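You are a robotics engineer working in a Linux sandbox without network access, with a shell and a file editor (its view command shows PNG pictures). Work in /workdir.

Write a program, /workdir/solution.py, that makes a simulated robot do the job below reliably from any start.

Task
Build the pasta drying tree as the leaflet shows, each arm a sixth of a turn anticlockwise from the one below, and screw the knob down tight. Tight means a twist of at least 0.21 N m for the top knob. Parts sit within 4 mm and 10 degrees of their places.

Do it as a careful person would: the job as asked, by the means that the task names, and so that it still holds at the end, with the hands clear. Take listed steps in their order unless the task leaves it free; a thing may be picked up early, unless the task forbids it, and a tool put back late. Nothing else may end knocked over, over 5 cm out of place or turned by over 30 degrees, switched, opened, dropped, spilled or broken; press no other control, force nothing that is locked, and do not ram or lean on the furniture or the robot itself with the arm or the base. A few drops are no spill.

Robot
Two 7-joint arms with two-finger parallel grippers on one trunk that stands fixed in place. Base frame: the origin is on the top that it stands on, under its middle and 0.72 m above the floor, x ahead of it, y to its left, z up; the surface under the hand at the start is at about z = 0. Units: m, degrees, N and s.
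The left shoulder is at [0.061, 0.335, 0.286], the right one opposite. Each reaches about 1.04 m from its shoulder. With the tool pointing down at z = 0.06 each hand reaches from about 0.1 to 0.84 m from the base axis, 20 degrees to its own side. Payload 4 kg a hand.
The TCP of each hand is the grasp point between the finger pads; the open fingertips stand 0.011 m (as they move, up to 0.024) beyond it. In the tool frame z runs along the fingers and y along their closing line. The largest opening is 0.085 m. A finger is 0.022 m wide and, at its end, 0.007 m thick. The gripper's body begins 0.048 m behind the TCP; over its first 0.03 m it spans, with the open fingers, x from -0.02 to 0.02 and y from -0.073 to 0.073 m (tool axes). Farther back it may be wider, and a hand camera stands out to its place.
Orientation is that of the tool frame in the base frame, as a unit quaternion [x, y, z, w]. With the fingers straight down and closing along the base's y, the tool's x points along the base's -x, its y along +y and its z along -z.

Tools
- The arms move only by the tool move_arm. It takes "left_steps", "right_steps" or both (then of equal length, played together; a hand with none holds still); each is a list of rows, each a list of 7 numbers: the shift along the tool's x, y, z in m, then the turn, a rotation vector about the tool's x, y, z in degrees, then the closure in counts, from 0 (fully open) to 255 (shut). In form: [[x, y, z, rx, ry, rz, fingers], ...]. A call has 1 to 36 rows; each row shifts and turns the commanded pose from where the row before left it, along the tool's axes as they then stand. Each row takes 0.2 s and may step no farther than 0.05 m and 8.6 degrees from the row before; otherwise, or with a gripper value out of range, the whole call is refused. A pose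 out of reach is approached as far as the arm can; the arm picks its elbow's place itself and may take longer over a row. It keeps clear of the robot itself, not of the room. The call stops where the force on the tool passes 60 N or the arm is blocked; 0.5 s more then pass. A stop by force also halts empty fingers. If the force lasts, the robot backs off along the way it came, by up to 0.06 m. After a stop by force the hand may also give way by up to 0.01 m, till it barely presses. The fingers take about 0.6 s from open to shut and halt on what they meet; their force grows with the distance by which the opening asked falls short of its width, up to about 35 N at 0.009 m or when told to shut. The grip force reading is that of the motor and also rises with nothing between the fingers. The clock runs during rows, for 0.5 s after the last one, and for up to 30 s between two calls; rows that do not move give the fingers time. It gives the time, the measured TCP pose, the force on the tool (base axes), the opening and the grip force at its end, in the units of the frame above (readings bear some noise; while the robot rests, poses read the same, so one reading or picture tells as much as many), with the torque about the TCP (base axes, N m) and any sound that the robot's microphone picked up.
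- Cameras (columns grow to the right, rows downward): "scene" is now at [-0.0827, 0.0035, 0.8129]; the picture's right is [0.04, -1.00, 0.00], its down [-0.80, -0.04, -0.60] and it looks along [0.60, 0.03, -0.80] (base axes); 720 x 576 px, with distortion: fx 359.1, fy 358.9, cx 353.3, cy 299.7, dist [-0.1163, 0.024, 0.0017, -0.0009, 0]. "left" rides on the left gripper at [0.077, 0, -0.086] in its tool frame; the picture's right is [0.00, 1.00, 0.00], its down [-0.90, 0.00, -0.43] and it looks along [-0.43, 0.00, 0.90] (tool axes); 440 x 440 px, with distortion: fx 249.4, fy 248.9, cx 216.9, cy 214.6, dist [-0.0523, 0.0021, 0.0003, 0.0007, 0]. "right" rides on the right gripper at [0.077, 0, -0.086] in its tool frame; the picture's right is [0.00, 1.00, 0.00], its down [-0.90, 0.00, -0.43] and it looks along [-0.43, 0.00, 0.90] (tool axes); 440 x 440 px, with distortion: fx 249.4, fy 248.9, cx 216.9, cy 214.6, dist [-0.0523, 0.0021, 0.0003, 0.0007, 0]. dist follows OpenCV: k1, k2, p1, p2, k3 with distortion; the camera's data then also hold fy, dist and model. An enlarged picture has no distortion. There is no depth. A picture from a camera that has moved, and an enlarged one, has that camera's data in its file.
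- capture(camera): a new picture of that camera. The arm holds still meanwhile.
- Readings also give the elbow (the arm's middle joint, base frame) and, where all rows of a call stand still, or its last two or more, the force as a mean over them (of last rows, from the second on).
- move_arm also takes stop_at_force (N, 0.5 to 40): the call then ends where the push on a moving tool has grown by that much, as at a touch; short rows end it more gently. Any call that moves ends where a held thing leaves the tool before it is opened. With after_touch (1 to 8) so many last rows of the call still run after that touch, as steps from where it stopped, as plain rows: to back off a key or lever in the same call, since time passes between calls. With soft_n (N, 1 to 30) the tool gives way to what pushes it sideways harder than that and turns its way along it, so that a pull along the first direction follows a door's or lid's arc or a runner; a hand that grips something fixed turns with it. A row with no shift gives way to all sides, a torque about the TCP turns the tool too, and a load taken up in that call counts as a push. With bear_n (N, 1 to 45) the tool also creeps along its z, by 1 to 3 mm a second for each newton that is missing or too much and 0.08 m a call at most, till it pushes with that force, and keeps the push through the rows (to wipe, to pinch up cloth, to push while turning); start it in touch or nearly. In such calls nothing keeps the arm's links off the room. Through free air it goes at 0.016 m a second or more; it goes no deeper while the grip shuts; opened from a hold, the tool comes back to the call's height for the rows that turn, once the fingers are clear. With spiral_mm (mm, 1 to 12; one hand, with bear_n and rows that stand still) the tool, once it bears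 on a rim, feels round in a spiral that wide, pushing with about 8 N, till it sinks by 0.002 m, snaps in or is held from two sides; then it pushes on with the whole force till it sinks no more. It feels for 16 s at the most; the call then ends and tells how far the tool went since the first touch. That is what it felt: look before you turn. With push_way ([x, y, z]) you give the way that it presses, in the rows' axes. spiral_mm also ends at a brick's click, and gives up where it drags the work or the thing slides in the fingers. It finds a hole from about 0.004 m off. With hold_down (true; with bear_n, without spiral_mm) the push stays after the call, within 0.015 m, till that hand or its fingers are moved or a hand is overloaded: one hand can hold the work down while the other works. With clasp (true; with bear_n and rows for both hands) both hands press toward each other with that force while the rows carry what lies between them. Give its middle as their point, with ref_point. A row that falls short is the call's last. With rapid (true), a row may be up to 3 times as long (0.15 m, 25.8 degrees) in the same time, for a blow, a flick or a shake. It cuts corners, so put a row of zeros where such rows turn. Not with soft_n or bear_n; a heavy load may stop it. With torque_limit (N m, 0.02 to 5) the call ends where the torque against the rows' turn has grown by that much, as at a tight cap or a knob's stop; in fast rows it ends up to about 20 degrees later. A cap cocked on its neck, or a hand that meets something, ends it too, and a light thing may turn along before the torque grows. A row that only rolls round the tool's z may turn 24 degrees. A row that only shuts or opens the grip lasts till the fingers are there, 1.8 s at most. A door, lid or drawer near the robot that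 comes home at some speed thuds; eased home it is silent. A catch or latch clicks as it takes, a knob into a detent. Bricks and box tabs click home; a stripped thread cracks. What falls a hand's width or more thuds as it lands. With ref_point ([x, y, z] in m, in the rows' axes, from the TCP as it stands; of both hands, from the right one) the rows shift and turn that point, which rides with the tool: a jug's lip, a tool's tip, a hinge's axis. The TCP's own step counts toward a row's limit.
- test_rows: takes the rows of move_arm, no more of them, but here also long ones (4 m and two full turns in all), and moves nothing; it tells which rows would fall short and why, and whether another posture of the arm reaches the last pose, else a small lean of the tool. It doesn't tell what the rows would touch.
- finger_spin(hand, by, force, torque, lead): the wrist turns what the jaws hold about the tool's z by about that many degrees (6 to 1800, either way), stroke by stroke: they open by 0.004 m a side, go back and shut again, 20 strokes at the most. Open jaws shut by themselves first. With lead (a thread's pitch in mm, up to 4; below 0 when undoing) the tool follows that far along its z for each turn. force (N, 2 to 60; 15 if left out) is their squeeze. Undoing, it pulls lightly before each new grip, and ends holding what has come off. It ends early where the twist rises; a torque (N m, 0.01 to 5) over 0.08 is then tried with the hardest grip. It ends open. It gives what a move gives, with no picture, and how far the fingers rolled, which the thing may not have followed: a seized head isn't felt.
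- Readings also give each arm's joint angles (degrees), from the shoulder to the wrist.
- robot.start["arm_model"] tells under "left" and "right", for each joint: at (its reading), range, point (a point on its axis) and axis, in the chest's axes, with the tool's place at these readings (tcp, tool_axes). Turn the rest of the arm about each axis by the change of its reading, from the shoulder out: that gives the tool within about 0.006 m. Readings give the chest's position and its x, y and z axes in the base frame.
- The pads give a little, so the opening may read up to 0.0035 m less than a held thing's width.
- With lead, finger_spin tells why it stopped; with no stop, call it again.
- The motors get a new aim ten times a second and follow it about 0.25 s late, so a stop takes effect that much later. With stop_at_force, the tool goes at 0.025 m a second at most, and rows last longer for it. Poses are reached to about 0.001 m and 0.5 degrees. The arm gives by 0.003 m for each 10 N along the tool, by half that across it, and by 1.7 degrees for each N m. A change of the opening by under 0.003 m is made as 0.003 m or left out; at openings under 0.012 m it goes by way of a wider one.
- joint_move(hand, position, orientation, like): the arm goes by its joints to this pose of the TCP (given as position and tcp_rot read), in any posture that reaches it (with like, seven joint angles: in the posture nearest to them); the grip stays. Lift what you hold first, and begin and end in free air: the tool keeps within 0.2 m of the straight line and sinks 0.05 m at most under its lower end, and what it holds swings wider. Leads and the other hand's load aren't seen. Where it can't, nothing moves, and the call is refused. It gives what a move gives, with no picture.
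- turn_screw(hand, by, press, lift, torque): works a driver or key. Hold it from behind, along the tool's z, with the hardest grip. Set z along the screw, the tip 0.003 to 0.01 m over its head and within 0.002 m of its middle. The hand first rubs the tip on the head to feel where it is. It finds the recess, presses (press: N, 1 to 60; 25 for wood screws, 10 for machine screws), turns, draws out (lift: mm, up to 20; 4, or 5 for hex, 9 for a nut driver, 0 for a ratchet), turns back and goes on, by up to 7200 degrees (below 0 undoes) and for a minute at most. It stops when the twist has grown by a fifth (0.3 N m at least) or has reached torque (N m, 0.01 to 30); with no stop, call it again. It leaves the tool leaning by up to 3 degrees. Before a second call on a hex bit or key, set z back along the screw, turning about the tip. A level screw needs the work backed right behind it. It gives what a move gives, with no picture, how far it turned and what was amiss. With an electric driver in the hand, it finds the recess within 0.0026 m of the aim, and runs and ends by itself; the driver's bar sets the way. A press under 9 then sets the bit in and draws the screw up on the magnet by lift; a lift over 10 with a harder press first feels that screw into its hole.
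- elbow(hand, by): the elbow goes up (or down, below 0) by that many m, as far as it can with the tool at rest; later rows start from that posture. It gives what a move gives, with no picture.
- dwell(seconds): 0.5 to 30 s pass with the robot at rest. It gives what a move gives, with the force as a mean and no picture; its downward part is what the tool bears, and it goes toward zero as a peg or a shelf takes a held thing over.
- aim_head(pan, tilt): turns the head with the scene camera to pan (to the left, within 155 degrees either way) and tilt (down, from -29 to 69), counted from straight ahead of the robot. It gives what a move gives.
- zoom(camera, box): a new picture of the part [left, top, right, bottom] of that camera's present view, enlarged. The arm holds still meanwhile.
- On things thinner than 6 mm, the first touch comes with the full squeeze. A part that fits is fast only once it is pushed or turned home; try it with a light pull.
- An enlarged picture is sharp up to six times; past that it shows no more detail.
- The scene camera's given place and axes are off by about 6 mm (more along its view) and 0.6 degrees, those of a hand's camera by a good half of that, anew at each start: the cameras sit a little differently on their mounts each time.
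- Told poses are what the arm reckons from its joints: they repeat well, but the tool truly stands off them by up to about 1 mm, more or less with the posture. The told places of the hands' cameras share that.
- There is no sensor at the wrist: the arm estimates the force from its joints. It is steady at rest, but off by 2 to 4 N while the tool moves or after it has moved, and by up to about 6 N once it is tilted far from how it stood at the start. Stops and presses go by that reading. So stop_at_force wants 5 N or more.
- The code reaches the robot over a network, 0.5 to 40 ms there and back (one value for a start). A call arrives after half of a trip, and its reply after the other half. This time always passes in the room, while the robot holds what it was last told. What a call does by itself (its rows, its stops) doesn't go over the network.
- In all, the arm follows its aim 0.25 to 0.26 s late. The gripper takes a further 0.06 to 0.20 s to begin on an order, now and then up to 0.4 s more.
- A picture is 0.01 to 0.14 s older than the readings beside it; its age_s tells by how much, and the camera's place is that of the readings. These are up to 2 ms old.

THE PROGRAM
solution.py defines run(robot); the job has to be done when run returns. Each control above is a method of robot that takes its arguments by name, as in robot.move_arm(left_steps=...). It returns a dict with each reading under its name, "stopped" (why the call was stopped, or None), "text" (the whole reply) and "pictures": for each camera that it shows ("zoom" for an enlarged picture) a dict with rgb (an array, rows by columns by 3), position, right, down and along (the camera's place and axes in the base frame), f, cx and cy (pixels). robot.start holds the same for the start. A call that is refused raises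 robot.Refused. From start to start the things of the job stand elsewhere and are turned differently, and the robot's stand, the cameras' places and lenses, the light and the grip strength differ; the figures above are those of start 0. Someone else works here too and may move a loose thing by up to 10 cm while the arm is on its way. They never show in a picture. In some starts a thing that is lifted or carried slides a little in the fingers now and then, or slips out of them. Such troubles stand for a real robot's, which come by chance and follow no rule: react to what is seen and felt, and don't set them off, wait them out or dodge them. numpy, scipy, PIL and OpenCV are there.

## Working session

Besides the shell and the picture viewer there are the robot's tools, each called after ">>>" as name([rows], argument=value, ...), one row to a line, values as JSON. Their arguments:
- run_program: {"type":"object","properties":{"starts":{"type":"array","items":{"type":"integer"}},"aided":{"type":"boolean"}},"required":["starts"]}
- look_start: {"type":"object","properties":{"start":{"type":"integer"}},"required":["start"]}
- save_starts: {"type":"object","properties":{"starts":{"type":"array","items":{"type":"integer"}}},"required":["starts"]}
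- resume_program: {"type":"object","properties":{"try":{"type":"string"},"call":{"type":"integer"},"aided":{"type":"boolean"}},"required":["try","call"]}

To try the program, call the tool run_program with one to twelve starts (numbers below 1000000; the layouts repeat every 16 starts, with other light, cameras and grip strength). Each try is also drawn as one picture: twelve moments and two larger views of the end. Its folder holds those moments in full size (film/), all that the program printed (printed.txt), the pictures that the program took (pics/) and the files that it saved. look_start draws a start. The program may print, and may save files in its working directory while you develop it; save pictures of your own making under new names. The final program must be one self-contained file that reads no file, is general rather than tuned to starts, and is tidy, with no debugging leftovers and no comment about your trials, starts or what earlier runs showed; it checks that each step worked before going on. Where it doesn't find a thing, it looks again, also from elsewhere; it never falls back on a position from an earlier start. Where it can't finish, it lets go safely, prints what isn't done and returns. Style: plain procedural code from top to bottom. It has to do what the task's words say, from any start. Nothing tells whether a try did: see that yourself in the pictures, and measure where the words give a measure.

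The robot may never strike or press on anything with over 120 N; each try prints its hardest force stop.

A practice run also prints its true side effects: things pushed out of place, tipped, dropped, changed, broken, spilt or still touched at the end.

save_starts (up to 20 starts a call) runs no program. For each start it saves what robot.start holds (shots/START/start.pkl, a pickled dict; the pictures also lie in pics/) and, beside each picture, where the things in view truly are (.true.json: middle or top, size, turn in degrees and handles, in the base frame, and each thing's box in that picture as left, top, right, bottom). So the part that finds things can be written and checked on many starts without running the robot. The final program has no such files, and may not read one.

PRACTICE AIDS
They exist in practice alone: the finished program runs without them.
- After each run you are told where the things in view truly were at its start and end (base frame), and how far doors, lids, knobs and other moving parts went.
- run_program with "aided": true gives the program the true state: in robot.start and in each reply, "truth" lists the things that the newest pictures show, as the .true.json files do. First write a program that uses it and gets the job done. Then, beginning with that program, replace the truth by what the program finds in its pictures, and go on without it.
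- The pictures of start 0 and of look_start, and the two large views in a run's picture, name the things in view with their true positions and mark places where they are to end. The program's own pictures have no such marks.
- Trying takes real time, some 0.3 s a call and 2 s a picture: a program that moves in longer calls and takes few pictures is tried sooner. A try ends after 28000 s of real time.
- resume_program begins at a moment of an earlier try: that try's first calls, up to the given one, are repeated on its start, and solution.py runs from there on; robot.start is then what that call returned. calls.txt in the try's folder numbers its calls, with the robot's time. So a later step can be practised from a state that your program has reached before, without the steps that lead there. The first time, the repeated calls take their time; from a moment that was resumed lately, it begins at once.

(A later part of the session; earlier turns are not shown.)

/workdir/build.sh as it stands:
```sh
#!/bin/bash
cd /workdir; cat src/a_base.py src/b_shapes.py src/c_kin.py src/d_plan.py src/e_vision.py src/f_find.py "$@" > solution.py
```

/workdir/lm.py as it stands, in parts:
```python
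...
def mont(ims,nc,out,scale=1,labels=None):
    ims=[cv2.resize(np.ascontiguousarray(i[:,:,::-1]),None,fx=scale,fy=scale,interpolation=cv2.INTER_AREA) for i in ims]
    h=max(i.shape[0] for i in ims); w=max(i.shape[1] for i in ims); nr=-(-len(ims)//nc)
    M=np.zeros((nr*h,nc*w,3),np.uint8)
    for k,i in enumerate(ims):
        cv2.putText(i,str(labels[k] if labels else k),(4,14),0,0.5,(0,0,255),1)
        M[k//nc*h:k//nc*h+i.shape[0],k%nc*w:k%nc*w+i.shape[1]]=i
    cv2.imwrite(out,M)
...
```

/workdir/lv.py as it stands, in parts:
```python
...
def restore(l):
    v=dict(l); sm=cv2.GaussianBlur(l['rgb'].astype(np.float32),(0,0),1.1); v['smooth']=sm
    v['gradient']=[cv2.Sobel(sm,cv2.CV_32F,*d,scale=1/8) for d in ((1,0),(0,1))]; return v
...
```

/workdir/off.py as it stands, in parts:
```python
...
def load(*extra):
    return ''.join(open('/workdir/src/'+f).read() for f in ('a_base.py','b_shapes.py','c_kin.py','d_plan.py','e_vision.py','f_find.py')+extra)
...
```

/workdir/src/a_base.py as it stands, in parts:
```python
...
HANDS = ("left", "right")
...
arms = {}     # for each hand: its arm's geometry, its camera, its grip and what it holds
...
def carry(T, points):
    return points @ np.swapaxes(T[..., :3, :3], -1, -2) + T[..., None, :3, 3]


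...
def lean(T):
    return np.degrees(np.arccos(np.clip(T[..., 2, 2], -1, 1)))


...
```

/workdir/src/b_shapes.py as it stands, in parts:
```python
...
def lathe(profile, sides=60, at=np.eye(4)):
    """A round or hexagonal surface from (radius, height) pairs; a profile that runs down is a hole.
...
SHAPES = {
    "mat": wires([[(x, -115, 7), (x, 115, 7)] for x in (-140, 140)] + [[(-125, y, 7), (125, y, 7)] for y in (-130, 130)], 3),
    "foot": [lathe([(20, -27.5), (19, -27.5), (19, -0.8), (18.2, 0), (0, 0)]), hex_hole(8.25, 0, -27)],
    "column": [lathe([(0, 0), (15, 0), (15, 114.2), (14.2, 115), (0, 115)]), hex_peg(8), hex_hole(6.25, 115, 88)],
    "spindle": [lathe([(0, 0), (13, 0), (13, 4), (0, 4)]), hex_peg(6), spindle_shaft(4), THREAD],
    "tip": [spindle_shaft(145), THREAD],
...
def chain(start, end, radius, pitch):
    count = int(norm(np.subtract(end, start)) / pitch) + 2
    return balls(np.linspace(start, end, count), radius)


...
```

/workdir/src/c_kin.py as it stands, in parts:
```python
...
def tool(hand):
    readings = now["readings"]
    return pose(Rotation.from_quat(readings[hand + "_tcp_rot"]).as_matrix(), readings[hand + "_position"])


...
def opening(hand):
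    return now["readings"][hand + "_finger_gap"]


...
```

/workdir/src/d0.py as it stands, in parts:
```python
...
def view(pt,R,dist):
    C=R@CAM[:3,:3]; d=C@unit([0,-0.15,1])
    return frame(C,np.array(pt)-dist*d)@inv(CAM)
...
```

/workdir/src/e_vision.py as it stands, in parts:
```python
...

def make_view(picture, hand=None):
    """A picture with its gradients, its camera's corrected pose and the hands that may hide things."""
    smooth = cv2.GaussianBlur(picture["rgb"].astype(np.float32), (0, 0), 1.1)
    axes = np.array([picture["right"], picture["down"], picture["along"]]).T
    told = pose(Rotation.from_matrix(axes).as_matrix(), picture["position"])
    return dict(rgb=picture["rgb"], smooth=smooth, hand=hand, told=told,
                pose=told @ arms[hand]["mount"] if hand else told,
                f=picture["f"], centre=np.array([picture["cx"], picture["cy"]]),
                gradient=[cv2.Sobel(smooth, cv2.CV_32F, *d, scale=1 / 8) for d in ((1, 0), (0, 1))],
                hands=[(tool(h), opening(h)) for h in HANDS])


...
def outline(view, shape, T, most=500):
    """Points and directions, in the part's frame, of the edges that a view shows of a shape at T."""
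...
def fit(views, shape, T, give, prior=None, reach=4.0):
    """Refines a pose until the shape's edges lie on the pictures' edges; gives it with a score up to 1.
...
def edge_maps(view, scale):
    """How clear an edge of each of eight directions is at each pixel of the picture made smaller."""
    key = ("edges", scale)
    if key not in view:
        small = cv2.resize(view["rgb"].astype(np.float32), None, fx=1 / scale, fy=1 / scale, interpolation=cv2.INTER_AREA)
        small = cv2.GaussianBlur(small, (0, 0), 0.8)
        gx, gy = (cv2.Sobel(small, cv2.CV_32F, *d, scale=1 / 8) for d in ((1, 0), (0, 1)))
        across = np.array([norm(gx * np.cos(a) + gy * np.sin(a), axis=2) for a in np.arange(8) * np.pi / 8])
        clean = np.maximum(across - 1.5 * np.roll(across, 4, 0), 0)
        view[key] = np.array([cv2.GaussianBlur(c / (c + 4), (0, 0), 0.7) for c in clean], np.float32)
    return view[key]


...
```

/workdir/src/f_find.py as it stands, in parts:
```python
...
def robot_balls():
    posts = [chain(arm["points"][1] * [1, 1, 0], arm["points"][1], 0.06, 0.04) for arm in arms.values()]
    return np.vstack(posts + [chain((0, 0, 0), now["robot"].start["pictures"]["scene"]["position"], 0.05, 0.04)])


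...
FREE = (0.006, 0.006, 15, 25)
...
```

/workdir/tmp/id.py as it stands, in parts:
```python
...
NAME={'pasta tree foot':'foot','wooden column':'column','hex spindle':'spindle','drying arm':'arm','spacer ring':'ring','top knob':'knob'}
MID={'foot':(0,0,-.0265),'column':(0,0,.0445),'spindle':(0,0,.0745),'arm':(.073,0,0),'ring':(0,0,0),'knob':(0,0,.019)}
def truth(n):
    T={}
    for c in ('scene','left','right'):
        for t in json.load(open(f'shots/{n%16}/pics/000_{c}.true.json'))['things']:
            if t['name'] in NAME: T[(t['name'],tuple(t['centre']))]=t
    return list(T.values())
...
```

```bash
cd /workdir && cat src/g_job.py src/dev.py
```

```text
# ---------------------------------------------------------------- gripping

ROD = turn(Y, 90)
ALL_ROUND = np.arange(0, 360, 15)
SIDEWAYS = (-105, -90, -75, 75, 90, 105)
HEX_ROUND = np.arange(0, 360, 30)
PEG_IN_VIEW = (-78, -66, -88, -55)
# A grip: its width; the sections that it may close on; its azimuths (None for any) and tilts from the
# section's axis; where the section's middle lies on the pads, across them and back from their tips.
# A part's first grip is the one to fit it with: the camera sees part and seat together and the hand
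# stays clear of the tree. The others serve to pick it up and pass it to the other hand.
GRIPS = {
    "column": [(0.030, shift(z=[0.058, 0.05, 0.066]), None, PEG_IN_VIEW, 0, 0.008),
               (0.030, shift(z=[0.1, 0.015]), None, SIDEWAYS, 0, 0.008)],
    "spindle": [(0.013, shift(z=[0.062, 0.05, 0.075]), HEX_ROUND, PEG_IN_VIEW, 0, 0.008),
                (0.013, shift(z=[0.11, 0.09, 0.14]), HEX_ROUND, SIDEWAYS, 0, 0.006)],
    "arm": [(0.028, [np.eye(4), FLIP], (0, 180, 10, -10, 170, 190, 20, -20, 160, 200), (52,), -0.0066, 0.0036),
            (0.010, ROD @ shift(z=[0.1, 0.085, 0.125, 0.06]), None, SIDEWAYS, 0, 0.0048),
            (0.028, shift(z=[0.004]), (0, 180, 20, -20, 160, 200), (0,), 0, 0.0022)],
    "ring": [(0.025, [np.eye(4), FLIP], None, (52,), -0.0066, 0.0036),
             (0.025, [np.eye(4)], None, (0, 180, 20, -20, 160, -160, 90, -90, 60, -60, 120, -120), 0, 0.005),
             (0.025, shift(z=[0.004]), None, (0,), 0, 0.0022)],
    "knob": [(0.032, shift(z=[0.017, 0.029]), None, (0,), 0, 0.007),
             (0.032, shift(z=[0.03]), None, (90, -90, 65, -65, 115, -115), 0, 0.007),
             (0.025, shift(z=[0.006]), None, (180, 160, -160, 90, -90, 115, -115), 0, 0.007)],
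}
SLACKS = (0.016, 0.009)    # how much wider than a part the fingers come up to it
BACK = shift(z=-0.08)      # from here the camera looks at a part before the hand moves in


def paths_of(*poses):
    return np.stack(np.broadcast_arrays(*poses), -3).reshape(-1, len(poses), 4, 4)


def grips(grip, part):
    """The tool poses of a grip in the part's frame, each with a cost that grows down the grip's lists."""
    width, sections, azimuths, tilts, across, back = grip
    poses, costs = [], []
    for k, section in enumerate(sections):
        up = (part @ section)[2]
        turns = np.degrees(np.arctan2(up[1], up[0])) + ALL_ROUND if azimuths is None else np.array(azimuths)
        azimuth, rank = grid(turns, np.arange(len(tilts)))
        poses.append(section @ pointing(azimuth, np.array(tilts)[rank]) @ shift(-across, 0, back - fingertip(width)))
        costs.append(0.2 * k + 0.15 * rank)
    return np.concatenate(poses), np.concatenate(costs)


def regrip(grip, part, wanted):
    """The grip's tool pose, for the part where it is now, that is most like the pose wanted."""
    kind_of_turn = grip[2]
    poses = grips((*grip[:2], np.arange(0, 360, 1) if kind_of_turn is None else kind_of_turn, *grip[3:]), part)[0]
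    tools = part @ poses
    unlike = norm((tools - wanted)[:, :3, :3], axis=(1, 2)) + 10 * norm((tools - wanted)[:, :3, 3], axis=1)
    return tools[unlike.argmin()]


def next_seat():
    """The pose in which the next part ends, but for its turn about the axis."""
    return world["built"][0]["pose"] @ shift(z=STEPS[len(world["built"]) - 1][1])


def spindle_tip():
    return world["built"][0]["pose"][2, 3] + 0.290


def right_way_up(kind, held):
    """Rings and arms are alike on both faces; the face toward the hand is taken as their top."""
    return held @ FLIP if kind in ("ring", "arm") and held[2, 2] > 0 else held


def fitting_path(kind, held, goal):
    """The tool's poses for fitting a part: looking at the seat, over it, half way, seated, drawn back."""
    seated = goal @ inv(held)
    if kind in ("column", "spindle"):
        rise, aside = 0.03, shift(z=0.008)
    else:
        rise = spindle_tip() - goal[..., 2, 3] + (0.004 if kind == "knob" else 0.011)
        ahead = unit(seated[..., :3, 0] * [1, 1, 0])
        side = goal[..., :3, 1] if kind == "arm" else np.cross(Z, ahead)
        side = side * np.where((side * ahead).sum(-1, keepdims=True) < 0, -1, 1)
        aside = pose(place=0.008 * Z - 0.035 * ahead - (0 if kind == "knob" else 0.024) * side)
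    over = shift(z=rise) @ seated
    return paths_of(aside @ over, over, shift(z=rise / 2) @ seated, seated, seated @ shift(z=-0.035 if kind == "knob" else -0.07))


def plan_fitting(hand, kind, held, things, start=None):
    """The cheapest way for a hand to fit a part held like this: cost, goal and joint angles."""
    held = right_way_up(kind, held)
    spins = ALL_ROUND if kind in ("ring", "knob") else np.arange(0, 360, 60)
    lower_arms = [p for p in world["built"] if p["kind"] == "arm"]
    if kind == "arm" and lower_arms:
        spins = np.array([heading(lower_arms[-1]["pose"]) + 60 - heading(next_seat())])
    goals = next_seat() @ turn(Z, spins)
    q, cost = options(hand, fitting_path(kind, held, goals), WIDTH[kind] + SLACKS[1], things, 0.001, start=start)
    return cost.min(), goals[cost.argmin()], q[cost.argmin()]


def fits_from(kind, held):
    """Whether a part sits in the fingers nearly enough as the fitting grip has it."""
    T = inv(right_way_up(kind, held))
    tilt = np.degrees(np.arctan2(T[2, 0], -T[2, 2]))
    if abs(T[2, 1]) > 0.2:
        return False
    if kind in ("column", "spindle"):
        return -95 < tilt < -45 and 0.035 < T[2, 3] < 0.1
    if kind == "knob":
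        return abs(tilt) < 6 and norm(held[:2, 3]) < 0.005
    return 46 < tilt < 75 and norm(held[:3, 3] - [-0.005, 0, 0.02]) < 0.009


def onward_costs(hand, kind, poses, things):
    """For tool poses in a part's frame, the cost of fitting the part with that grip."""
    known, costs = {}, []
    for T in poses:
        held = right_way_up(kind, inv(T))
        key = tuple(np.round(inv(held)[2] if kind in ("ring", "knob") else held.ravel(), 3))
        if key not in known:
            known[key] = plan_fitting(hand, kind, held, things)[0]
        costs.append(known[key])
    return np.array(costs)


def plan_pick(part, grip, slack):
    """The cheapest way to pick a part up with a grip: cost, hand, tool pose and joint angles."""
    kind, things = part["kind"], obstacles(part)
    poses, extra = grips(grip, part["pose"])
    tools = part["pose"] @ poses
    usable = (tools[:, 2, 2] < -0.5) & (abs(tools[:, 2, 1]) < 0.27)
    usable[usable] = hand_room(tools[usable], grip[0], things[:0]) > 0
    poses, tools, extra = poses[usable], tools[usable], extra[usable] + 25 * tools[usable, 2, 1] ** 2
    best = (np.inf,)
    for hand in HANDS if usable.any() else ():
        q, cost = options(hand, paths_of(tools @ BACK, tools, shift(z=0.09) @ tools), grip[0] + slack, things,
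                          0.0005, start=joints(hand))
        cost += extra
        some = np.argsort(cost)[:min(np.isfinite(cost).sum(), 8)]
        if grip is GRIPS[kind][0]:
            cost[some] += onward_costs(hand, kind, poses[some], things)
        elif (hand == "left") != (kind == "ring"):
            cost[some] += 3
        for i in some:
            if cost[i] < best[0]:
                best = (cost[i], hand, tools[i], q[i])
    return best


def close_on(hand, kind, part, grip, target):
    """Moves the open hand in on a part and shuts it."""
    settle(hand, target @ shift(z=-0.025))
    glide(hand, target, stop_at_force=10)
    if apart(tool(hand), target)[0] > 0.004:
        glide(hand, target @ BACK)
        raise Setback(f"the fingers ran into something at the {kind}")
    set_fingers(hand, SHUT)
    if not max(grip[0] - 0.009, 0.005) < opening(hand) < grip[0] + 0.004:
        set_fingers(hand, grip[0] + SLACKS[0])
        glide(hand, target @ BACK)
        raise Setback(f"the fingers did not close on the {kind}")
    arms[hand]["load"] = dict(kind=kind, held=inv(tool(hand)) @ part)


def check_load(hand, view=None):
    """Measures how the part sits in the fingers; raises Setback if it has gone."""
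    load = arms[hand]["load"]
    kind, expected = load["kind"], tool(hand) @ load["held"]
    if opening(hand) < 0.004:
        arms[hand]["load"] = None
        raise Setback(f"the {kind} has slipped out of the fingers")
    pads = tool(hand) @ shift(z=0.018)
    view = view or close_up(hand, (pads[:3, 3] + expected[:3, 3]) / 2, 0.05)
    spins = (0, -12, 12, 25) if kind in ("column", "spindle") else (0,)
    found, score = search([view], SHAPES[kind], expected @ turn(Z, spins), 0.004, FREE)
    if score < 0.55:
        swung = pads @ turn(Y, np.arange(-40, 41, 8)) @ inv(pads) @ expected
        found, score = max((found, score), search([view], SHAPES[kind], swung, 0.02, FREE), key=lambda f: f[1])
    if score > 0.35:
        load["held"] = inv(tool(hand)) @ found
    return score


def pick(kind):
    """Picks up a part of this kind, if it can with the grip that fits it; tells by which hand."""
    parts = sorted((p for p in world["loose"] if p["kind"] == kind),
                   key=lambda p: (p.get("misses", 0), norm(p["pose"][:2, 3] - next_seat()[:2, 3])))
    choices = [(part, grip, slack) for part in parts for grip in GRIPS[kind] for slack in SLACKS]
    plans = ((choice, plan_pick(*choice)) for choice in choices)
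    choice, plan = next(((c, p) for c, p in plans if p[0] < 25), (None, None))
    if not plan:
        raise Setback(f"no {kind} is within reach")
    (part, grip, slack), (_, hand, target, q) = choice, plan
    part["misses"] = part.get("misses", 0) + 1
    set_fingers(hand, grip[0] + slack)
    travel(hand, target @ BACK, q)
    before = part["pose"]
    look_again(hand, part)
    target = regrip(grip, part["pose"], pose(place=(part["pose"] - before)[:3, 3]) @ target)
    close_on(hand, kind, part["pose"], grip, target)
    world["loose"] = [p for p in world["loose"] if p is not part]
    settle(hand, shift(z=0.09) @ tool(hand))
    if grip is GRIPS[kind][0]:
        check_load(hand)
    return hand


def plan_meeting(giver, grip):
    """Where the other hand can take the giver's part: cost, both tool poses and both sets of joint angles."""
    taker, load = OTHER[giver], arms[giver]["load"]
    kind, holding = load["kind"], inv(load["held"])
    poses, extra = grips(grip, tool(giver) @ load["held"])
    shell = hand_balls(opening(giver) + SLACKS[1], 0.004)
    room = hand_room(shift(z=1) @ poses, grip[0] + SLACKS[1], balls(carry(shift(z=1) @ holding, shell[:, :3]), shell[:, 3]))
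    poses, extra = poses[room > 0.003], (extra + 100 * np.maximum(0.02 - room, 0))[room > 0.003]
    if grip is GRIPS[kind][0]:
        extra += onward_costs(taker, kind, poses, obstacles())
    poses, extra = poses[np.isfinite(extra)], extra[np.isfinite(extra)]
    if not len(poses):
        return (np.inf,)
    random = np.random.default_rng(0)
    count = 3000
    which = random.integers(len(poses), size=count)
    places = world["middle"] * [1, 1, 0] + random.uniform([-0.1, -0.4, 0.14], [0.15, 0.4, 0.4], (count, 3))
    parts = pose(Rotation.random(count, random_state=0).as_matrix(), places)
    gives, takes = parts @ holding, parts @ poses[which]
    paths = {giver: paths_of(gives, gives @ BACK), taker: paths_of(takes @ BACK, takes)}
    cost = extra[which] + 4 * places[:, 2] + 1.5 * (gives[:, 2, 2] + takes[:, 2, 2])
    some = np.flatnonzero((gives[:, 2, 2] < 0.3) & (takes[:, 2, 2] < 0.3))
    for hand in HANDS:
        q, awkward = postures(hand, paths[hand][some])
        cost[some] += (awkward + abs(q[:, :, 0] - joints(hand)).max(-1) / 70).min(1)
        some = some[np.isfinite(cost[some])]
    things = obstacles()
    for i in some[np.argsort(cost[some])][:80]:
        give, clear = options(giver, paths[giver][[i]], opening(giver), things, 0.04, load_of(giver), joints(giver))
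        if np.isfinite(clear[0]):
            links = balls(link_points(forward(giver, give[0, 0])[1]), LINK_RADII)
            take, clear = options(taker, paths[taker][[i]], grip[0], np.vstack([things, links]), 0.04, None, joints(taker))
            if np.isfinite(clear[0]):
                return cost[i], gives[i], takes[i], give[0], take[0]
    return (np.inf,)


def hand_over(giver):
    """Passes a part to the other hand, if it can into the grip that fits it; tells that hand."""
    taker, kind = OTHER[giver], arms[giver]["load"]["kind"]
    for grip in GRIPS[kind]:
        plan = plan_meeting(giver, grip)
        if np.isfinite(plan[0]):
            break
    else:
        raise Setback(f"the hands can't meet to pass the {kind}")
    _, gives, takes, giver_joints, taker_joints = plan
    wanted = inv(gives) @ takes
    travel(giver, gives, giver_joints)
    set_fingers(taker, grip[0] + SLACKS[0])
    travel(taker, tool(giver) @ wanted @ BACK, taker_joints)
    part = dict(kind=kind, pose=tool(giver) @ arms[giver]["load"]["held"])
    look_again(taker, part)
    close_on(taker, kind, part["pose"], grip, regrip(grip, part["pose"], tool(giver) @ wanted))
    let_go(giver)
    check_load(taker)
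    return taker


def let_go(hand, slack=SLACKS[0]):
    set_fingers(hand, opening(hand) + slack)
    arms[hand]["load"] = None
    glide(hand, tool(hand) @ shift(z=-0.07), step=0.02)


# ---------------------------------------------------------------- fitting

def sight_seat(hand, kind, goal):
    """Sees the held part and its seat in one picture; gives the goal as corrected by it."""
    below, held = world["built"][-1], tool(hand) @ arms[hand]["load"]["held"]
    if kind in ("column", "spindle"):
        view = close_up(hand, held[:3, 3] - 0.012 * Z, 0.042)
        seen, score = search([view], SHAPES[below["kind"]], below["pose"][None], 0.005, (0.003, 0.0015, 0.7, 4))
        mouth = carry(seen, np.array([[0, 0, 0.115 * (kind == "spindle")]]))[0]
    else:
        spindle = world["built"][2]["pose"]
        view = close_up(hand, (held[:3, 3] + carry(spindle, 0.165 * Z[None])[0]) / 2, 0.045)
        seen, score = search([view], SHAPES["tip"], spindle[None], 0.012, (0.004, 0.0007, 0.5, 3))
        mouth = carry(seen, 0.17 * Z[None])[0]
    if min(score, check_load(hand, view)) < 0.35:
        raise Setback(f"the {kind} and its seat can't be made out")
    return upright([*mouth[:2], goal[2, 3]], heading(goal) + wrap(heading(seen) - heading(goal), 60) / 2)


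def lower(hand, goal, heights):
    """Lowers the held part to each height over its goal in turn; tells how high it came to rest."""
    held = arms[hand]["load"]["held"]
    for height in heights:
        if glide(hand, shift(z=height) @ goal @ inv(held), step=0.005, stop_at_force=9):
            break
    return (tool(hand) @ held)[2, 3] - goal[2, 3]


def fit_part(hand, goal, q):
    load = arms[hand]["load"]
    kind = load["kind"]
    load["held"] = right_way_up(kind, load["held"])
    travel(hand, fitting_path(kind, load["held"], goal)[0, 0], q)
    aim = sight_seat(hand, kind, goal)
    path = fitting_path(kind, load["held"], aim)[0]
    settle(hand, path[1])
    rise = path[1, 2, 3] - path[3, 2, 3]
    rest = lower(hand, aim, [max(rise - 0.03, 0), -0.002])
    say(hand, 'rest %.1f' % (rest * 1000))
    return aim, rest
# ======== development aids
import pickle, time, copy, os
np.set_printoptions(precision=4, suppress=True, linewidth=200, legacy='1.25')
LOG = []; STATES = {}; CALLS = []
class Proxy:
    def __init__(s, robot, first=0):
        s.robot = robot; s.start = robot.start; s.Refused = robot.Refused; now['calls'] = first
    def __getattr__(s, name):
        def call(**k):
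            STATES[now['calls']] = pickle.dumps((world, arms, s.start if not STATES else None))
            try: r = getattr(s.robot, name)(**k)
            except s.Refused as e:
                print('   refused', name, e); CALLS.append((None, name, k, str(e))); raise
            now['calls'] += 1
            if r.get('truth'): now['truth'] = r['truth']
            CALLS.append((now['calls'], name, k, {a: b for a, b in r.items() if a != 'pictures'}))
            if r.get('sound') or 'sound' in r['text'].lower(): print('   SOUND', now['calls'], [l for l in r['text'].split('\n') if 'sound' in l.lower()])
            return r
        return call
def resume(robot):
    """Restores the state of an earlier try if this run was resumed from one."""
    if robot.start['time'] < 0.2 or not os.path.exists('/workdir/resume.txt'): return None
    run, call = open('/workdir/resume.txt').read().split()
    S = pickle.load(open(f'/workdir/runs/{run}/states.pkl', 'rb'))
    w, a, _ = pickle.loads(S[int(call)]); world.update(w); arms.update(a)
    p = Proxy(robot, int(call)); p.start = pickle.loads(S[min(S)])[2]
    now['robot'] = p; note(robot.start)
    if 'readings' not in now: now['readings'] = p.move_arm(left_steps=[[0] * 6 + [counts(arms['left']['asked'])]])
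    return p
_zoom = zoom
def zoom(camera, box):
    v = _zoom(camera, box); v['id'] = len(LOG)
    LOG.append({k: v[k] for k in ('rgb', 'hand', 'told', 'pose', 'f', 'centre', 'hands')}); LOG[-1].update(fits=[], time=now['readings']['time'], truth=now.get('truth'), call=now.get('calls'))
    return v
def kind_of(shape):
    return next((k for k, s in SHAPES.items() if s is shape), None)
_search = search
def search(views, shape, guesses, radius, give, grain=0.0005):
    T, s = _search(views, shape, guesses, radius, give, grain)
    for v in views:
        if 'id' in v: LOG[v['id']]['fits'].append(dict(kind=kind_of(shape), T=T, score=s, guesses=guesses, radius=radius, give=give, grain=grain, views=[w.get('id') for w in views]))
    return T, s
def say(hand, tag=''):
    r = now['readings']
    extra = [l for l in r['text'].split('\n') if l and not l.startswith(('left_', 'right_', 'chest', 'head', 'time', 'left joints', 'right joints'))]
    print(f"  [{now.get('calls')}] {r['time']}", tag, hand, r[hand + '_position'], 'F', r[hand + '_force'], 'M', r[hand + '_torque'], 'gap', r[hand + '_finger_gap'], r['stopped'] or '', extra or '')
def show(T):
    return '%s lean %.1f head %.1f' % ((T[:3, 3] * 1000).round(1), lean(T), heading(T))
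def save():
    pickle.dump(LOG, open('log.pkl', 'wb')); pickle.dump(STATES, open('states.pkl', 'wb')); pickle.dump(CALLS, open('calls.pkl', 'wb'))
```

```bash
cd /workdir && cat off.py lv.py lm.py fake.py && echo ------- && cat src/e4.py src/e8.py && echo ------ && cat tmp/id.py && echo ----- && cat tmp/id2.py && echo ---- && cat tmp/t2.py && ls runs | tail -30 && ls shots
```

```text
# offline helpers
import pickle,json,glob,sys,types
def load(*extra):
    return ''.join(open('/workdir/src/'+f).read() for f in ('a_base.py','b_shapes.py','c_kin.py','d_plan.py','e_vision.py','f_find.py')+extra)
def start_of(n): return pickle.load(open(f'/workdir/shots/{n}/start.pkl','rb'))
# view logged pictures with fits: lv.py run cols scale ids...
import sys,pickle
src=''.join(open('src/'+f).read() for f in ('a_base.py','b_shapes.py','c_kin.py','d_plan.py','e_vision.py','f_find.py')); exec(src)
from lm import mont
def restore(l):
    v=dict(l); sm=cv2.GaussianBlur(l['rgb'].astype(np.float32),(0,0),1.1); v['smooth']=sm
    v['gradient']=[cv2.Sobel(sm,cv2.CV_32F,*d,scale=1/8) for d in ((1,0),(0,1))]; return v
def draw(v,kind,T,im,col=(255,0,0)):
    p,t=outline(v,SHAPES[kind],T,350)
    for u in project(v,carry(T,p)): cv2.circle(im,tuple(np.round(u*16).astype(int)),11,col,-1,cv2.LINE_AA,4)
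if __name__=='__main__':
    L=pickle.load(open(sys.argv[1]+'/log.pkl','rb'))
    ids=[]
    for a in sys.argv[4:]:
        ids+=list(range(int(a.split(':')[0]),min(len(L),int(a.split(':')[1])))) if ':' in a else [int(a)%len(L)]
    ids=ids or range(len(L)); ims=[];lab=[]
    for i in ids:
        im=L[i]['rgb'].copy(); t=str(i)
        for k,f in enumerate(L[i]['fits']):
            if f['kind'] and (len(L[i]['fits'])<4 or f['score']>0.4): draw(L[i],f['kind'],f['T'],im,[(255,0,0),(0,255,0),(255,0,255)][k%3]); t+=' %s %.2f'%(f['kind'][:3],f['score'])
        ims.append(im); lab.append(t)
    mont(ims,int(sys.argv[2]),'tmp/a.png',float(sys.argv[3]),lab)
import sys,pickle,cv2,numpy as np
def mont(ims,nc,out,scale=1,labels=None):
    ims=[cv2.resize(np.ascontiguousarray(i[:,:,::-1]),None,fx=scale,fy=scale,interpolation=cv2.INTER_AREA) for i in ims]
    h=max(i.shape[0] for i in ims); w=max(i.shape[1] for i in ims); nr=-(-len(ims)//nc)
    M=np.zeros((nr*h,nc*w,3),np.uint8)
    for k,i in enumerate(ims):
        cv2.putText(i,str(labels[k] if labels else k),(4,14),0,0.5,(0,0,255),1)
        M[k//nc*h:k//nc*h+i.shape[0],k%nc*w:k%nc*w+i.shape[1]]=i
    cv2.imwrite(out,M)
if __name__=='__main__':
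    L=pickle.load(open(sys.argv[1]+'/log.pkl','rb')); tags=sys.argv[4:]
    idx=[i for i,l in enumerate(L) if not tags or l['tag'] in tags or str(i) in tags]
    mont([L[i]['rgb'] for i in idx],int(sys.argv[2]),'tmp/a.png',float(sys.argv[3]),[f"{i} {L[i]['tag']}" for i in idx])
# kinematic stand-in for the robot, for planning checks
class Fake:
    class Refused(Exception): pass
    def __init__(s,start):
        s.start=start; s.r={k:v for k,v in start.items() if k not in('pictures',)}; s.r['text']=''; s.r['stopped']=None; s.n=0; s.warn=[]
    def put(s,h,q,T):
        s.r=dict(s.r); s.r[h+'_joint angles']=list(q); s.r[h+'_position']=T[:3,3].round(4).tolist(); s.r[h+'_tcp_rot']=Rotation.from_matrix(T[:3,:3]).as_quat().tolist()
    def joint_move(s,hand,position,orientation,like):
        s.r['time']+=round(abs(np.array(like)-joints(hand)).max()/20+.6,1)
        s.put(hand,like,pose(Rotation.from_quat(orientation).as_matrix(),position)); return s.r
    def move_arm(s,left_steps=None,right_steps=None,**how):
        h,rows=('left',left_steps) if left_steps else ('right',right_steps)
        T=tool(h); q=joints(h)
        for r in rows: T=T@nudge(np.array([*r[:3],*np.radians(r[3:6])]))
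        q=exact(h,q,T)
        if spare(h,q)<3: print('   !!! limit',h,q.round())
        s.put(h,q,T); s.r['time']+=round(.5+.2*len(rows),1)
        g=(1-rows[-1][6]/255)*.085
        s.r[h+'_finger_gap']=max(g,s.width) if g<.001 else g
        return s.r
-------
def look_again(hand, part):
    v=close_up(hand,part['pose'][:3,3]+(0.04*part['pose'][:3,0] if part['kind']=='arm' and not arms[OTHER[hand]]['load'] else 0),0.07 if part['kind']=='arm' and not arms[OTHER[hand]]['load'] else 0.035)
    T,s=search([v],SHAPES[part['kind']],part['pose'][None],0.006,FREE); print('look',part['kind'],show(inv(part['pose'])@T),round(s,2)); part['pose']=T
_check_load=check_load
def check_load(hand,view=None):
    b=arms[hand]['load']['held']; s=_check_load(hand,view); print('held',hand,show(inv(b)@arms[hand]['load']['held']),round(s,2),opening(hand)); return s
def setup(robot):
    now['robot']=robot; note(robot.start); learn_arms(robot.start)
    robot.start['pictures']=pickle.load(open('/workdir/shots/0/start.pkl','rb'))['pictures']
    world.update(mats=[upright((.501,.405,0),0),upright((.536,-.191,0),-3)],middle=np.array([.5,.1,0]),loose=[],built=[])
    lf=[chain(*carry(upright((.207,.01,0),13),np.array([[x,-.2,z],[x,.2,z]])),0.025,0.03) for x,z in zip(np.linspace(.09,-.06,9),np.linspace(.01,.25,9))]
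    world['fixed']=np.vstack(lf+[chain((0.06,y,0),(0.06,y,0.3),0.06,0.05) for y in (-.33,.33)]+[chain((0,0,0),(-.08,0,.85),0.06,0.05)]+[balls([(x,y,.018) for y in ys for x in xs],.007) for xs,ys in (((.52,.463),(.292,.327)),((.55,.437),(.369,.389)))])
    arms['left']['mount']=nudge(np.array([.0042,.0023,-.0043,*np.radians([-.06,-.06,-.04])]))
    arms['right']['mount']=nudge(np.array([-.0008,.0014,.0026,*np.radians([.1,.03,-.03])]))
    foot=upright((.5937,.147,.0533),99.85)
    world['built']=[dict(kind='foot',pose=foot),dict(kind='column',pose=foot),dict(kind='spindle',pose=foot@shift(z=.115))]
    for x,y,z,a in ((.599,-.334,.007,1),(.515,-.255,.015,-3),(.551,-.214,.015,177),(.52,-.169,.015,-3),(.556,-.128,.015,177),(.525,-.083,.015,-3)):
        world['loose'].append(dict(kind='arm',pose=upright((x,y,z),a)@shift(x=-.073)))
    for x,y in ((.564,.53),(.621,.424),(.374,.413),(.544,.467)): world['loose'].append(dict(kind='ring',pose=shift(x,y,.015)))
    world['loose'].append(dict(kind='ring',pose=shift(.623,.541,.012)@turn(X,-30)))
    world['loose'].append(dict(kind='knob',pose=shift(.627,.487,.008)))
    for h in HANDS: arms[h]['asked']=opening(h)
def one():
    kind=STEPS[len(world['built'])-1][0]; t=time.process_time()
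    hand=pick(kind); say(hand,'picked')
    for _ in range(3):
        held=arms[hand]['load']['held']
        cost,goal,q=plan_fitting(hand,kind,held,obstacles(),joints(hand)) if fits_from(kind,held) else (np.inf,0,0)
        if np.isfinite(cost): break
        hand=hand_over(hand); say(hand,'took')
    aim,rest=fit_part(hand,goal,q); print('aim',show(inv(goal)@aim))
    if kind!='knob':
        let_go(hand,SLACKS[1])
        v=close_up(hand,goal[:3,3],0.04); T,s=search([v],SHAPES[kind],goal[None],0.004,FREE); print('placed',show(inv(goal)@T),round(s,2),'cpu',round(time.process_time()-t,1),'calls',now['calls'])
        world['built'].append(dict(kind=kind,pose=goal))
def run(robot):
  try:
    setup(Proxy(robot,71))
    for i in range(12): one()
    h=[h for h in HANDS if arms[h]['load']][0]
    for i in range(4):
        note(now['robot'].finger_spin(hand=h,by=1080,force=15,torque=0.25,lead=1)); say(h,'spin')
        close_up(h,next_seat()[:3,3],0.04)
        if now['readings']['stopped']: break
  finally: save()
def report():
    T=now['truth']; T=T['things'] if isinstance(T,dict) else T
    print('   missing',{k:missing(k) for k in RESTS if missing(k)}, 'cpu',round(time.process_time()), 'time', now['readings']['time'])
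def run(robot):
  try:
    now['robot']=Proxy(robot); note(robot.start); learn_arms(robot.start); world.update(loose=[],built=[])
    now['truth']=robot.start['truth']
    for h in HANDS: calibrate(h)
    find_layout()
    for h in HANDS: look_over(h)
    report()
    world.update(loose=[],built=[])
    for m in list(world['mats']): look_over(hover(m[:3,3]))
    report()
  finally: save()
------
import sys,glob; sys.path.insert(0,'/workdir')
from off import *; from lm import mont
from lv import restore,draw
exec(load()); np.set_printoptions(precision=1,suppress=True,linewidth=200)
NAME={'pasta tree foot':'foot','wooden column':'column','hex spindle':'spindle','drying arm':'arm','spacer ring':'ring','top knob':'knob'}
MID={'foot':(0,0,-.0265),'column':(0,0,.0445),'spindle':(0,0,.0745),'arm':(.073,0,0),'ring':(0,0,0),'knob':(0,0,.019)}
def truth(n):
    T={}
    for c in ('scene','left','right'):
        for t in json.load(open(f'shots/{n%16}/pics/000_{c}.true.json'))['things']:
            if t['name'] in NAME: T[(t['name'],tuple(t['centre']))]=t
    return list(T.values())
ims=[];lab=[]; redo='redo' in sys.argv
for d in sorted(glob.glob('runs/'+sys.argv[1]+'*')):
    n=int(d.split('start')[1]); T=truth(n); print(d); ok=[]
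    for i,l in enumerate(pickle.load(open(d+'/log.pkl','rb'))):
        if 'result' not in l: continue
        world.update(mats=l['mats'],built=l['built']); v=restore(l); sc,k,P=identify(v,l['mark'],l['kinds']) if redo else l['result']
        if k!='foot': P=grounded(v,k,P)
        c=carry(P,np.array([MID[k]]))[0]; t=min(T,key=lambda t:norm(np.subtract(t['centre'],l['mark'][:3,3])[:2])); e=(c-t['centre'])*1000; dm=norm(np.subtract(t['centre'],l['mark'][:3,3])[:2])
        tl=min(abs(lean(P)-t['tilt']),abs(180-lean(P)-t['tilt']) if k!='knob' else 999)
        good=NAME[t['name']]==k and norm(e)<3.5 and tl<8 and sc>=.45
        if good: ok.append('%s%.2f/%.2f/%.1f/%.0f'%(k[0],l['vote'],sc,norm(e),tl))
        elif dm>.03 and sc<.45: ok.append('-%s%.2f/%.2f'%(k[0],l['vote'],sc))
        else:
            print('  ',len(ims),i,k,'vote %.2f score %.2f'%(l['vote'],sc),NAME[t['name']],e,'lean %.0f true %d'%(lean(P),t['tilt']),[(f['kind'][0],round(f['score'],2)) for f in l['fits']])
            im=l['rgb'].copy(); draw(v,k,P,im); ims.append(im); lab.append(f'{len(lab)} s{n} {k} {sc:.2f}')
    print('   ',*ok)
if ims: mont(ims[:18],6,'tmp/a.png',.72,lab)
-----
exec(open('/workdir/tmp/id.py').read().split("ims=[];lab")[0])
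import time
def shrink(l,k):
    l=dict(l); l['rgb']=cv2.resize(l['rgb'],None,fx=1/k,fy=1/k,interpolation=cv2.INTER_AREA); l['f']=l['f']/k; l['centre']=(l['centre']+.5)/k-.5; return restore(l)
print(arms, end='')
learn_arms(start_of(1)); print(arms['left']['points'][:2]*1000)
def test(n,i,k=1,rad=.018,grain=.0008):
    l=pickle.load(open(f'runs/016_start{n}/log.pkl','rb'))[i]; world.update(mats=l['mats'],built=l['built']); v=shrink(l,k); T=truth(n)
    t=min(T,key=lambda t:norm(np.subtract(t['centre'],l['mark'][:3,3])[:2])); base=shift(z=support(l['mark'][None,:3,3])[0])@l['mark']; o=[]; t0=time.time()
    for kind in l['kinds']:
        for g in RESTS[kind]:
            P,s=search([v],SHAPES[kind],base@g,rad,FREE,grain); e=norm(carry(P,np.array([MID[kind]]))[0]-t['centre'])*1000; o.append('%s %.2f e%.0f l%.0f'%(kind[0],s,e,lean(P)))
    print(n,i,k,t['name'],t['tilt'],'mark',(l['mark'][:2,3]-t['centre'][:2])*1000,round(heading(l['mark'])),t['yaw'],'|',' | '.join(o),round(time.time()-t0,1))
for k in (1,2,3): test(12,20,k)
for k in (1,2): test(13,24,k); test(6,20,k)
for n,i in ((1,25),(1,26),(1,28),(6,30),(6,12)):
    test(n,i); test(n,i,1,.035,.0012); test(n,i,2,.035,.0012)
----
import sys; sys.path.insert(0,'/workdir')
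from off import *
exec(load('g_job.py','dev.py','e4.py')); exec(open('/workdir/fake.py').read())
robot=Fake(start_of(0)); setup(robot)
look_again=lambda h,p:None; check_load=lambda h,v=None:1; sight_seat=lambda h,k,g:g; close_up=lambda *a:None; search=lambda v,s,g,*a:(g[0],1)
_c=close_on
def close_on(hand,kind,part,grip,target): robot.width=grip[0]; _c(hand,kind,part,grip,target); print('  grip',hand,kind,show(part),'tool z',target[:3,2].round(2),joints(hand).round())
for i in range(12): one()
002_start0
003_start0
004_start0
005_start0
006_start0
007_start0
008_start0
009_start0
010_start0
011_start0
012_start0
013_start0
014_start0
015_start0
015_start1
015_start2
015_start3
015_start4
015_start5
015_start6
015_start7
016_start1
016_start12
016_start13
016_start6
0
1
10
11
12
13
14
15
2
3
4
5
6
7
8
9
```

```bash
cd /workdir && cat > tmp/lay.py <<'E'
exec(open('/workdir/tmp/id.py').read().split("ims=[];lab")[0])
for n in range(16):
    T=truth(n); 
    mats=[t for c in ('scene',) for t in json.load(open(f'shots/{n}/pics/000_{c}.true.json'))['things'] if 'mat' in t['name']]
    o={}
    for t in T: o.setdefault(NAME[t['name']],[]).append('(%.2f %.2f %.0f%s)'%(t['centre'][0],t['centre'][1],t['centre'][2]*1000,' t%d'%t['tilt'] if t['tilt'] not in (0,180) or (t['tilt']==180 and 'knob' in t['name']) else ''))
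    print(n,'mats',[np.round(m['centre'][:2],2).tolist() for m in mats],'foot',*o.get('foot',[]),'K',*o.get('knob',[]),'R',*o.get('ring',[]),'A',len(o.get('arm',[])),*[a for a in o.get('arm',[]) if 't' in a or ' 15' not in a])
E
python3 tmp/lay.py; python3 - <<'E'
import json
d=json.load(open('/workdir/shots/0/pics/000_scene.true.json'))
print([ (t['name'],t['centre'],t.get('size')) for t in d['things'] if 'arm' not in t['name'] and 'ring' not in t['name']])
E
```

```text
0 mats [] foot (0.59 0.15 27) K (0.63 0.49 27) R (0.62 0.54 12 t30) (0.56 0.53 15) (0.62 0.42 15) (0.37 0.41 15) (0.54 0.47 15) A 6 (0.60 -0.33 7)
1 mats [] foot (0.45 0.07 27) K (0.57 0.47 27) R (0.33 0.28 12 t34) (0.53 0.25 11 t22) (0.34 0.35 15) (0.60 0.54 7) (0.33 0.47 13 t36) A 6 (0.53 -0.36 13 t24) (0.64 -0.14 13 t2)
2 mats [] foot (0.52 0.16 27) K (0.56 0.59 19) R (0.66 0.51 15) (0.67 0.57 12 t30) (0.37 0.58 7) (0.66 0.30 12 t29) (0.53 0.30 11 t26) A 6
3 mats [] foot (0.59 0.07 27) K (0.52 0.56 27) R (0.49 0.47 15) (0.67 0.39 13 t34) (0.56 0.51 15) (0.63 0.33 15) (0.68 0.43 11 t23) A 6 (0.68 -0.28 7)
4 mats [] foot (0.47 0.11 27) K (0.42 0.49 27) R (0.37 0.24 7) (0.60 0.44 15) (0.61 0.53 12 t27) (0.62 0.27 11 t26) (0.60 0.32 15) A 6
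5 mats [] foot (0.54 0.08 27) K (0.59 0.50 27) R (0.60 0.31 15) (0.33 0.42 12 t31) (0.52 0.24 7) (0.37 0.29 15) (0.58 0.25 7) A 6 (0.62 -0.13 12 t3)
6 mats [] foot (0.47 0.03 27) K (0.34 0.32 15 t82) R (0.33 0.15 7) (0.63 0.26 15) (0.46 0.40 15) (0.59 0.42 11 t25) (0.60 0.20 15) A 6 (0.57 -0.48 14 t9) (0.34 -0.48 13 t29) (0.60 -0.23 13 t2)
7 mats [] foot (0.54 0.09 27) K (0.44 0.53 27) R (0.40 0.25 7) (0.64 0.48 11 t26) (0.38 0.31 15) (0.32 0.53 7) (0.37 0.44 15) A 6 (0.62 -0.19 14 t32)
8 mats [] foot (0.53 0.08 27) K (0.36 0.53 27) R (0.34 0.39 12 t28) (0.58 0.25 7) (0.42 0.44 15) (0.63 0.41 12 t36) (0.57 0.54 15) A 6 (0.56 -0.38 10 t31)
9 mats [] foot (0.53 -0.04 27) K (0.36 0.35 27) R (0.61 0.38 12 t27) (0.45 0.38 15) (0.50 0.32 15) (0.41 0.32 15) (0.38 0.41 12 t28) A 6 (0.40 -0.48 12 t4)
10 mats [] foot (0.58 0.10 27) K (0.37 0.57 19) R (0.59 0.29 7) (0.50 0.58 12 t30) (0.66 0.41 15) (0.37 0.41 7) (0.67 0.48 13 t36) A 6
11 mats [] foot (0.49 -0.02 27) K (0.34 0.35 27) R (0.59 0.40 15) (0.61 0.35 12 t27) (0.58 0.15 12 t32) (0.48 0.42 13 t36) (0.54 0.41 15) A 6
12 mats [] foot (0.58 0.11 27) K (0.39 0.22 15 t82) R (0.68 0.36 15) (0.68 0.50 15) (0.47 0.57 15) (0.62 0.55 15) (0.43 0.47 15) A 6
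13 mats [] foot (0.27 0.27 27) K (0.03 0.71 19 t180) R (0.25 0.62 15) (0.37 0.69 12 t31) (0.38 0.62 13 t39) (0.09 0.63 15) A 6 (0.19 -0.22 7) (0.35 -0.13 14 t1)
14 mats [] foot (0.59 0.15 27) K (0.68 0.59 19) R (0.66 0.32 15) (0.38 0.39 12 t30) (0.61 0.30 12 t27) (0.49 0.55 15) (0.38 0.58 7) A 6
15 mats [] foot (0.46 0.12 27) K (0.59 0.42 27) R (0.58 0.32 15) (0.57 0.24 7) (0.40 0.52 15) (0.51 0.48 15) (0.56 0.52 15) A 6 (0.54 -0.39 10 t30) (0.63 -0.10 12 t5)
[('pasta tree foot', [0.594, 0.147, 0.027], [0.16, 0.16, 0.053]), ('wooden column', [0.504, 0.311, 0.023], [0.03, 0.03, 0.141]), ('hex spindle', [0.5, 0.38, 0.022], [0.026, 0.026, 0.201]), ('top knob', [0.627, 0.487, 0.027], [0.032, 0.032, 0.038]), ('pasta tree leaflet', [0.207, 0.01, 0.133], [0.42, 0.193, 0.265])]
```

View /workdir/start0/pics/000_scene.png

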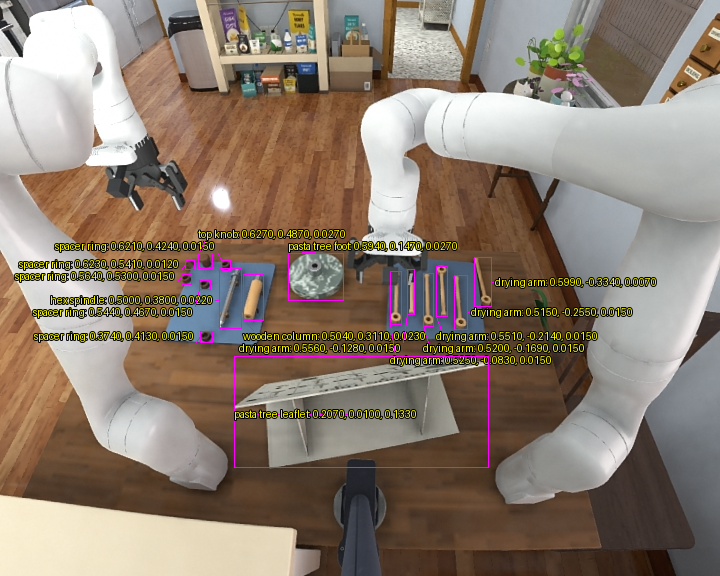

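```bash
cd /workdir && python3 - <<'E'
import re
def sub(f,a,b,n=1):
    s=open(f).read(); assert a in s,(f,a); open(f,'w').write(s.replace(a,b,n))
sub('src/e_vision.py','''def make_view(picture, hand=None):
    """A picture with its gradients, its camera's corrected pose and the hands that may hide things."""
    smooth = cv2.GaussianBlur(picture["rgb"].astype(np.float32), (0, 0), 1.1)
    axes = np.array([picture["right"], picture["down"], picture["along"]]).T
    told = pose(Rotation.from_matrix(axes).as_matrix(), picture["position"])
    return dict(rgb=picture["rgb"], smooth=smooth, hand=hand, told=told,
                pose=told @ arms[hand]["mount"] if hand else told,
                f=picture["f"], centre=np.array([picture["cx"], picture["cy"]]),
                gradient=[cv2.Sobel(smooth, cv2.CV_32F, *d, scale=1 / 8) for d in ((1, 0), (0, 1))],
                hands=[(tool(h), opening(h)) for h in HANDS])
''','''def with_gradients(view):
    smooth = cv2.GaussianBlur(view["rgb"].astype(np.float32), (0, 0), 1.1)
    gradient = [cv2.Sobel(smooth, cv2.CV_32F, *d, scale=1 / 8) for d in ((1, 0), (0, 1))]
    return dict(view, smooth=smooth, gradient=gradient, edges={})


def make_view(picture, hand=None):
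    """A picture with its gradients, its camera's corrected pose and the hands that may hide things."""
    axes = np.array([picture["right"], picture["down"], picture["along"]]).T
    told = pose(Rotation.from_matrix(axes).as_matrix(), picture["position"])
    return with_gradients(dict(rgb=picture["rgb"], hand=hand, told=told, pose=told @ arms[hand]["mount"] if hand else told,
                               f=picture["f"], centre=np.array([picture["cx"], picture["cy"]]),
                               hands=[(tool(h), opening(h)) for h in HANDS]))


def halved(view):
    """A view at half its size, in which faint and soft edges stand out better."""
    rgb = cv2.resize(view["rgb"], None, fx=0.5, fy=0.5, interpolation=cv2.INTER_AREA)
    return with_gradients(dict(view, rgb=rgb, f=view["f"] / 2, centre=view["centre"] / 2 - 0.25))
''')
sub('src/e_vision.py','''    key = ("edges", scale)
    if key not in view:''','''    if scale not in view["edges"]:''')
sub('src/e_vision.py','''        view[key] = np.array([cv2.GaussianBlur(c / (c + 4), (0, 0), 0.7) for c in clean], np.float32)
    return view[key]''','''        view["edges"][scale] = np.array([cv2.GaussianBlur(c / (c + 4), (0, 0), 0.7) for c in clean], np.float32)
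    return view["edges"][scale]''')
sub('src/f_find.py','''    posts = [chain(arm["points"][1] * [1, 1, 0], arm["points"][1], 0.06, 0.04) for arm in arms.values()]''',
'''    posts = [chain([*arm["points"][0, :2], 0], [*arm["points"][0, :2], arm["points"][1, 2]], 0.06, 0.04)
             for arm in arms.values()]''')
sub('lv.py','''    v=dict(l); sm=cv2.GaussianBlur(l['rgb'].astype(np.float32),(0,0),1.1); v['smooth']=sm
    v['gradient']=[cv2.Sobel(sm,cv2.CV_32F,*d,scale=1/8) for d in ((1,0),(0,1))]; return v''','''    return with_gradients(l)''')
E
cat > tmp/id3.py <<'E'
exec(open('/workdir/tmp/id.py').read().split("ims=[];lab")[0])
L=pickle.load(open('runs/016_start12/log.pkl','rb')); L6=pickle.load(open('runs/016_start6/log.pkl','rb')); L13=pickle.load(open('runs/016_start13/log.pkl','rb'))
ims=[];lab=[]
for n,LL in ((12,L),(6,L6),(13,L13)):
    T=truth(n)
    for i,l in enumerate(LL):
        if 'result' in l:
            t=min(T,key=lambda t:norm(np.subtract(t['centre'],l['mark'][:3,3])[:2]))
            if 'knob' in t['name'] and norm(np.subtract(t['centre'],l['mark'][:3,3])[:2])<.04: ims.append(l['rgb']); lab.append(f'{n} {i} {l["result"][0]:.2f}')
        elif l['hand'] and l['f']<300 and n==12 and i>10: ims.append(l['rgb']); lab.append(f'{n} {i}')
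mont(ims[:8],4,'tmp/a.png',.9,lab); print(lab)
E
python3 tmp/id3.py
```

```text
['12 20 0.25', '12 24', '12 32 0.63']
```

View /workdir/tmp/a.png

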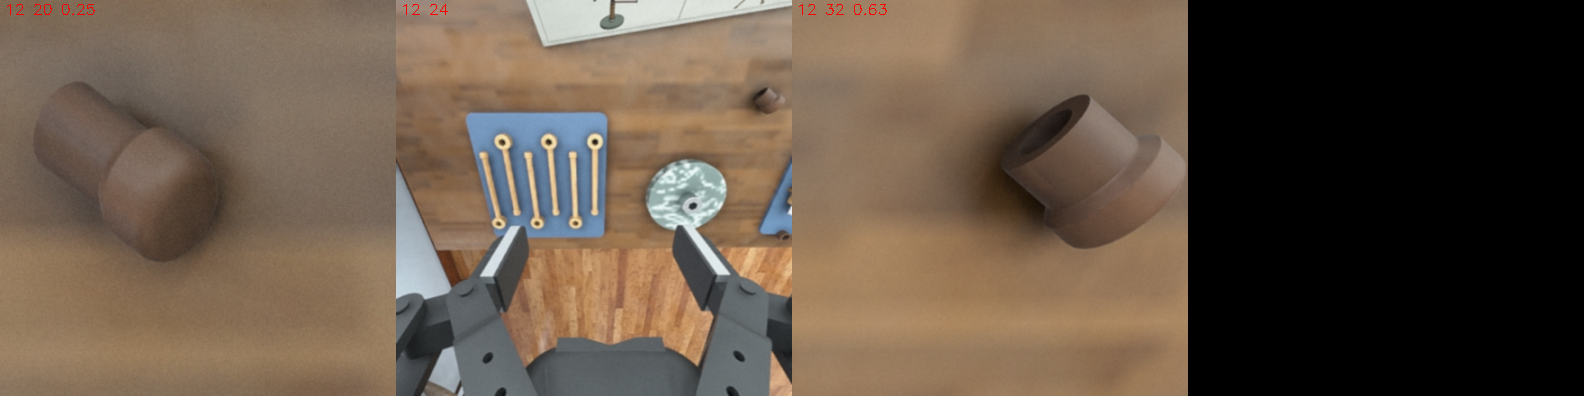

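```bash
cd /workdir && cat > tmp/id4.py <<'E'
exec(open('/workdir/tmp/id.py').read().split("ims=[];lab")[0])
L=pickle.load(open('runs/016_start12/log.pkl','rb')); l=L[32]; v=restore(l); T=l['result'][2]
base=SHAPES['knob']
for r in (5.5,6,6.5,7,7.5,8):
    sh=base+[lathe([(r,21),(r,20),(r,0),(r+1,0)],48)]
    P,s=fit([v],sh,T,FREE,reach=2); print(r,round(s,3),len(outline(v,sh,P)[0]),carry(P,np.array([MID['knob']]))[0]*1000,lean(P))
print([t for t in truth(12) if 'knob' in t['name']])
E
python3 tmp/id4.py
```

```text
5.5 0.529 273 [389.2 217.9  15.2] 81.55021077511589
6 0.521 273 [389.2 217.9  15.2] 81.60777752643402
6.5 0.525 274 [389.2 218.1  15. ] 81.6478346743855
7 0.562 273 [389.2 217.9  15.3] 81.74483767229485
7.5 0.623 274 [389.2 217.9  15.3] 81.73757183145828
8 0.611 274 [389.2 217.9  15.2] 81.41952224408172
[{'name': 'top knob', 'centre': [0.388, 0.218, 0.015], 'size': [0.032, 0.032, 0.038], 'yaw': -77.0, 'tilt': 82, 'foot_top_z': [-0.006, 0.036], 'box': [405, 92, 442, 124]}]
```

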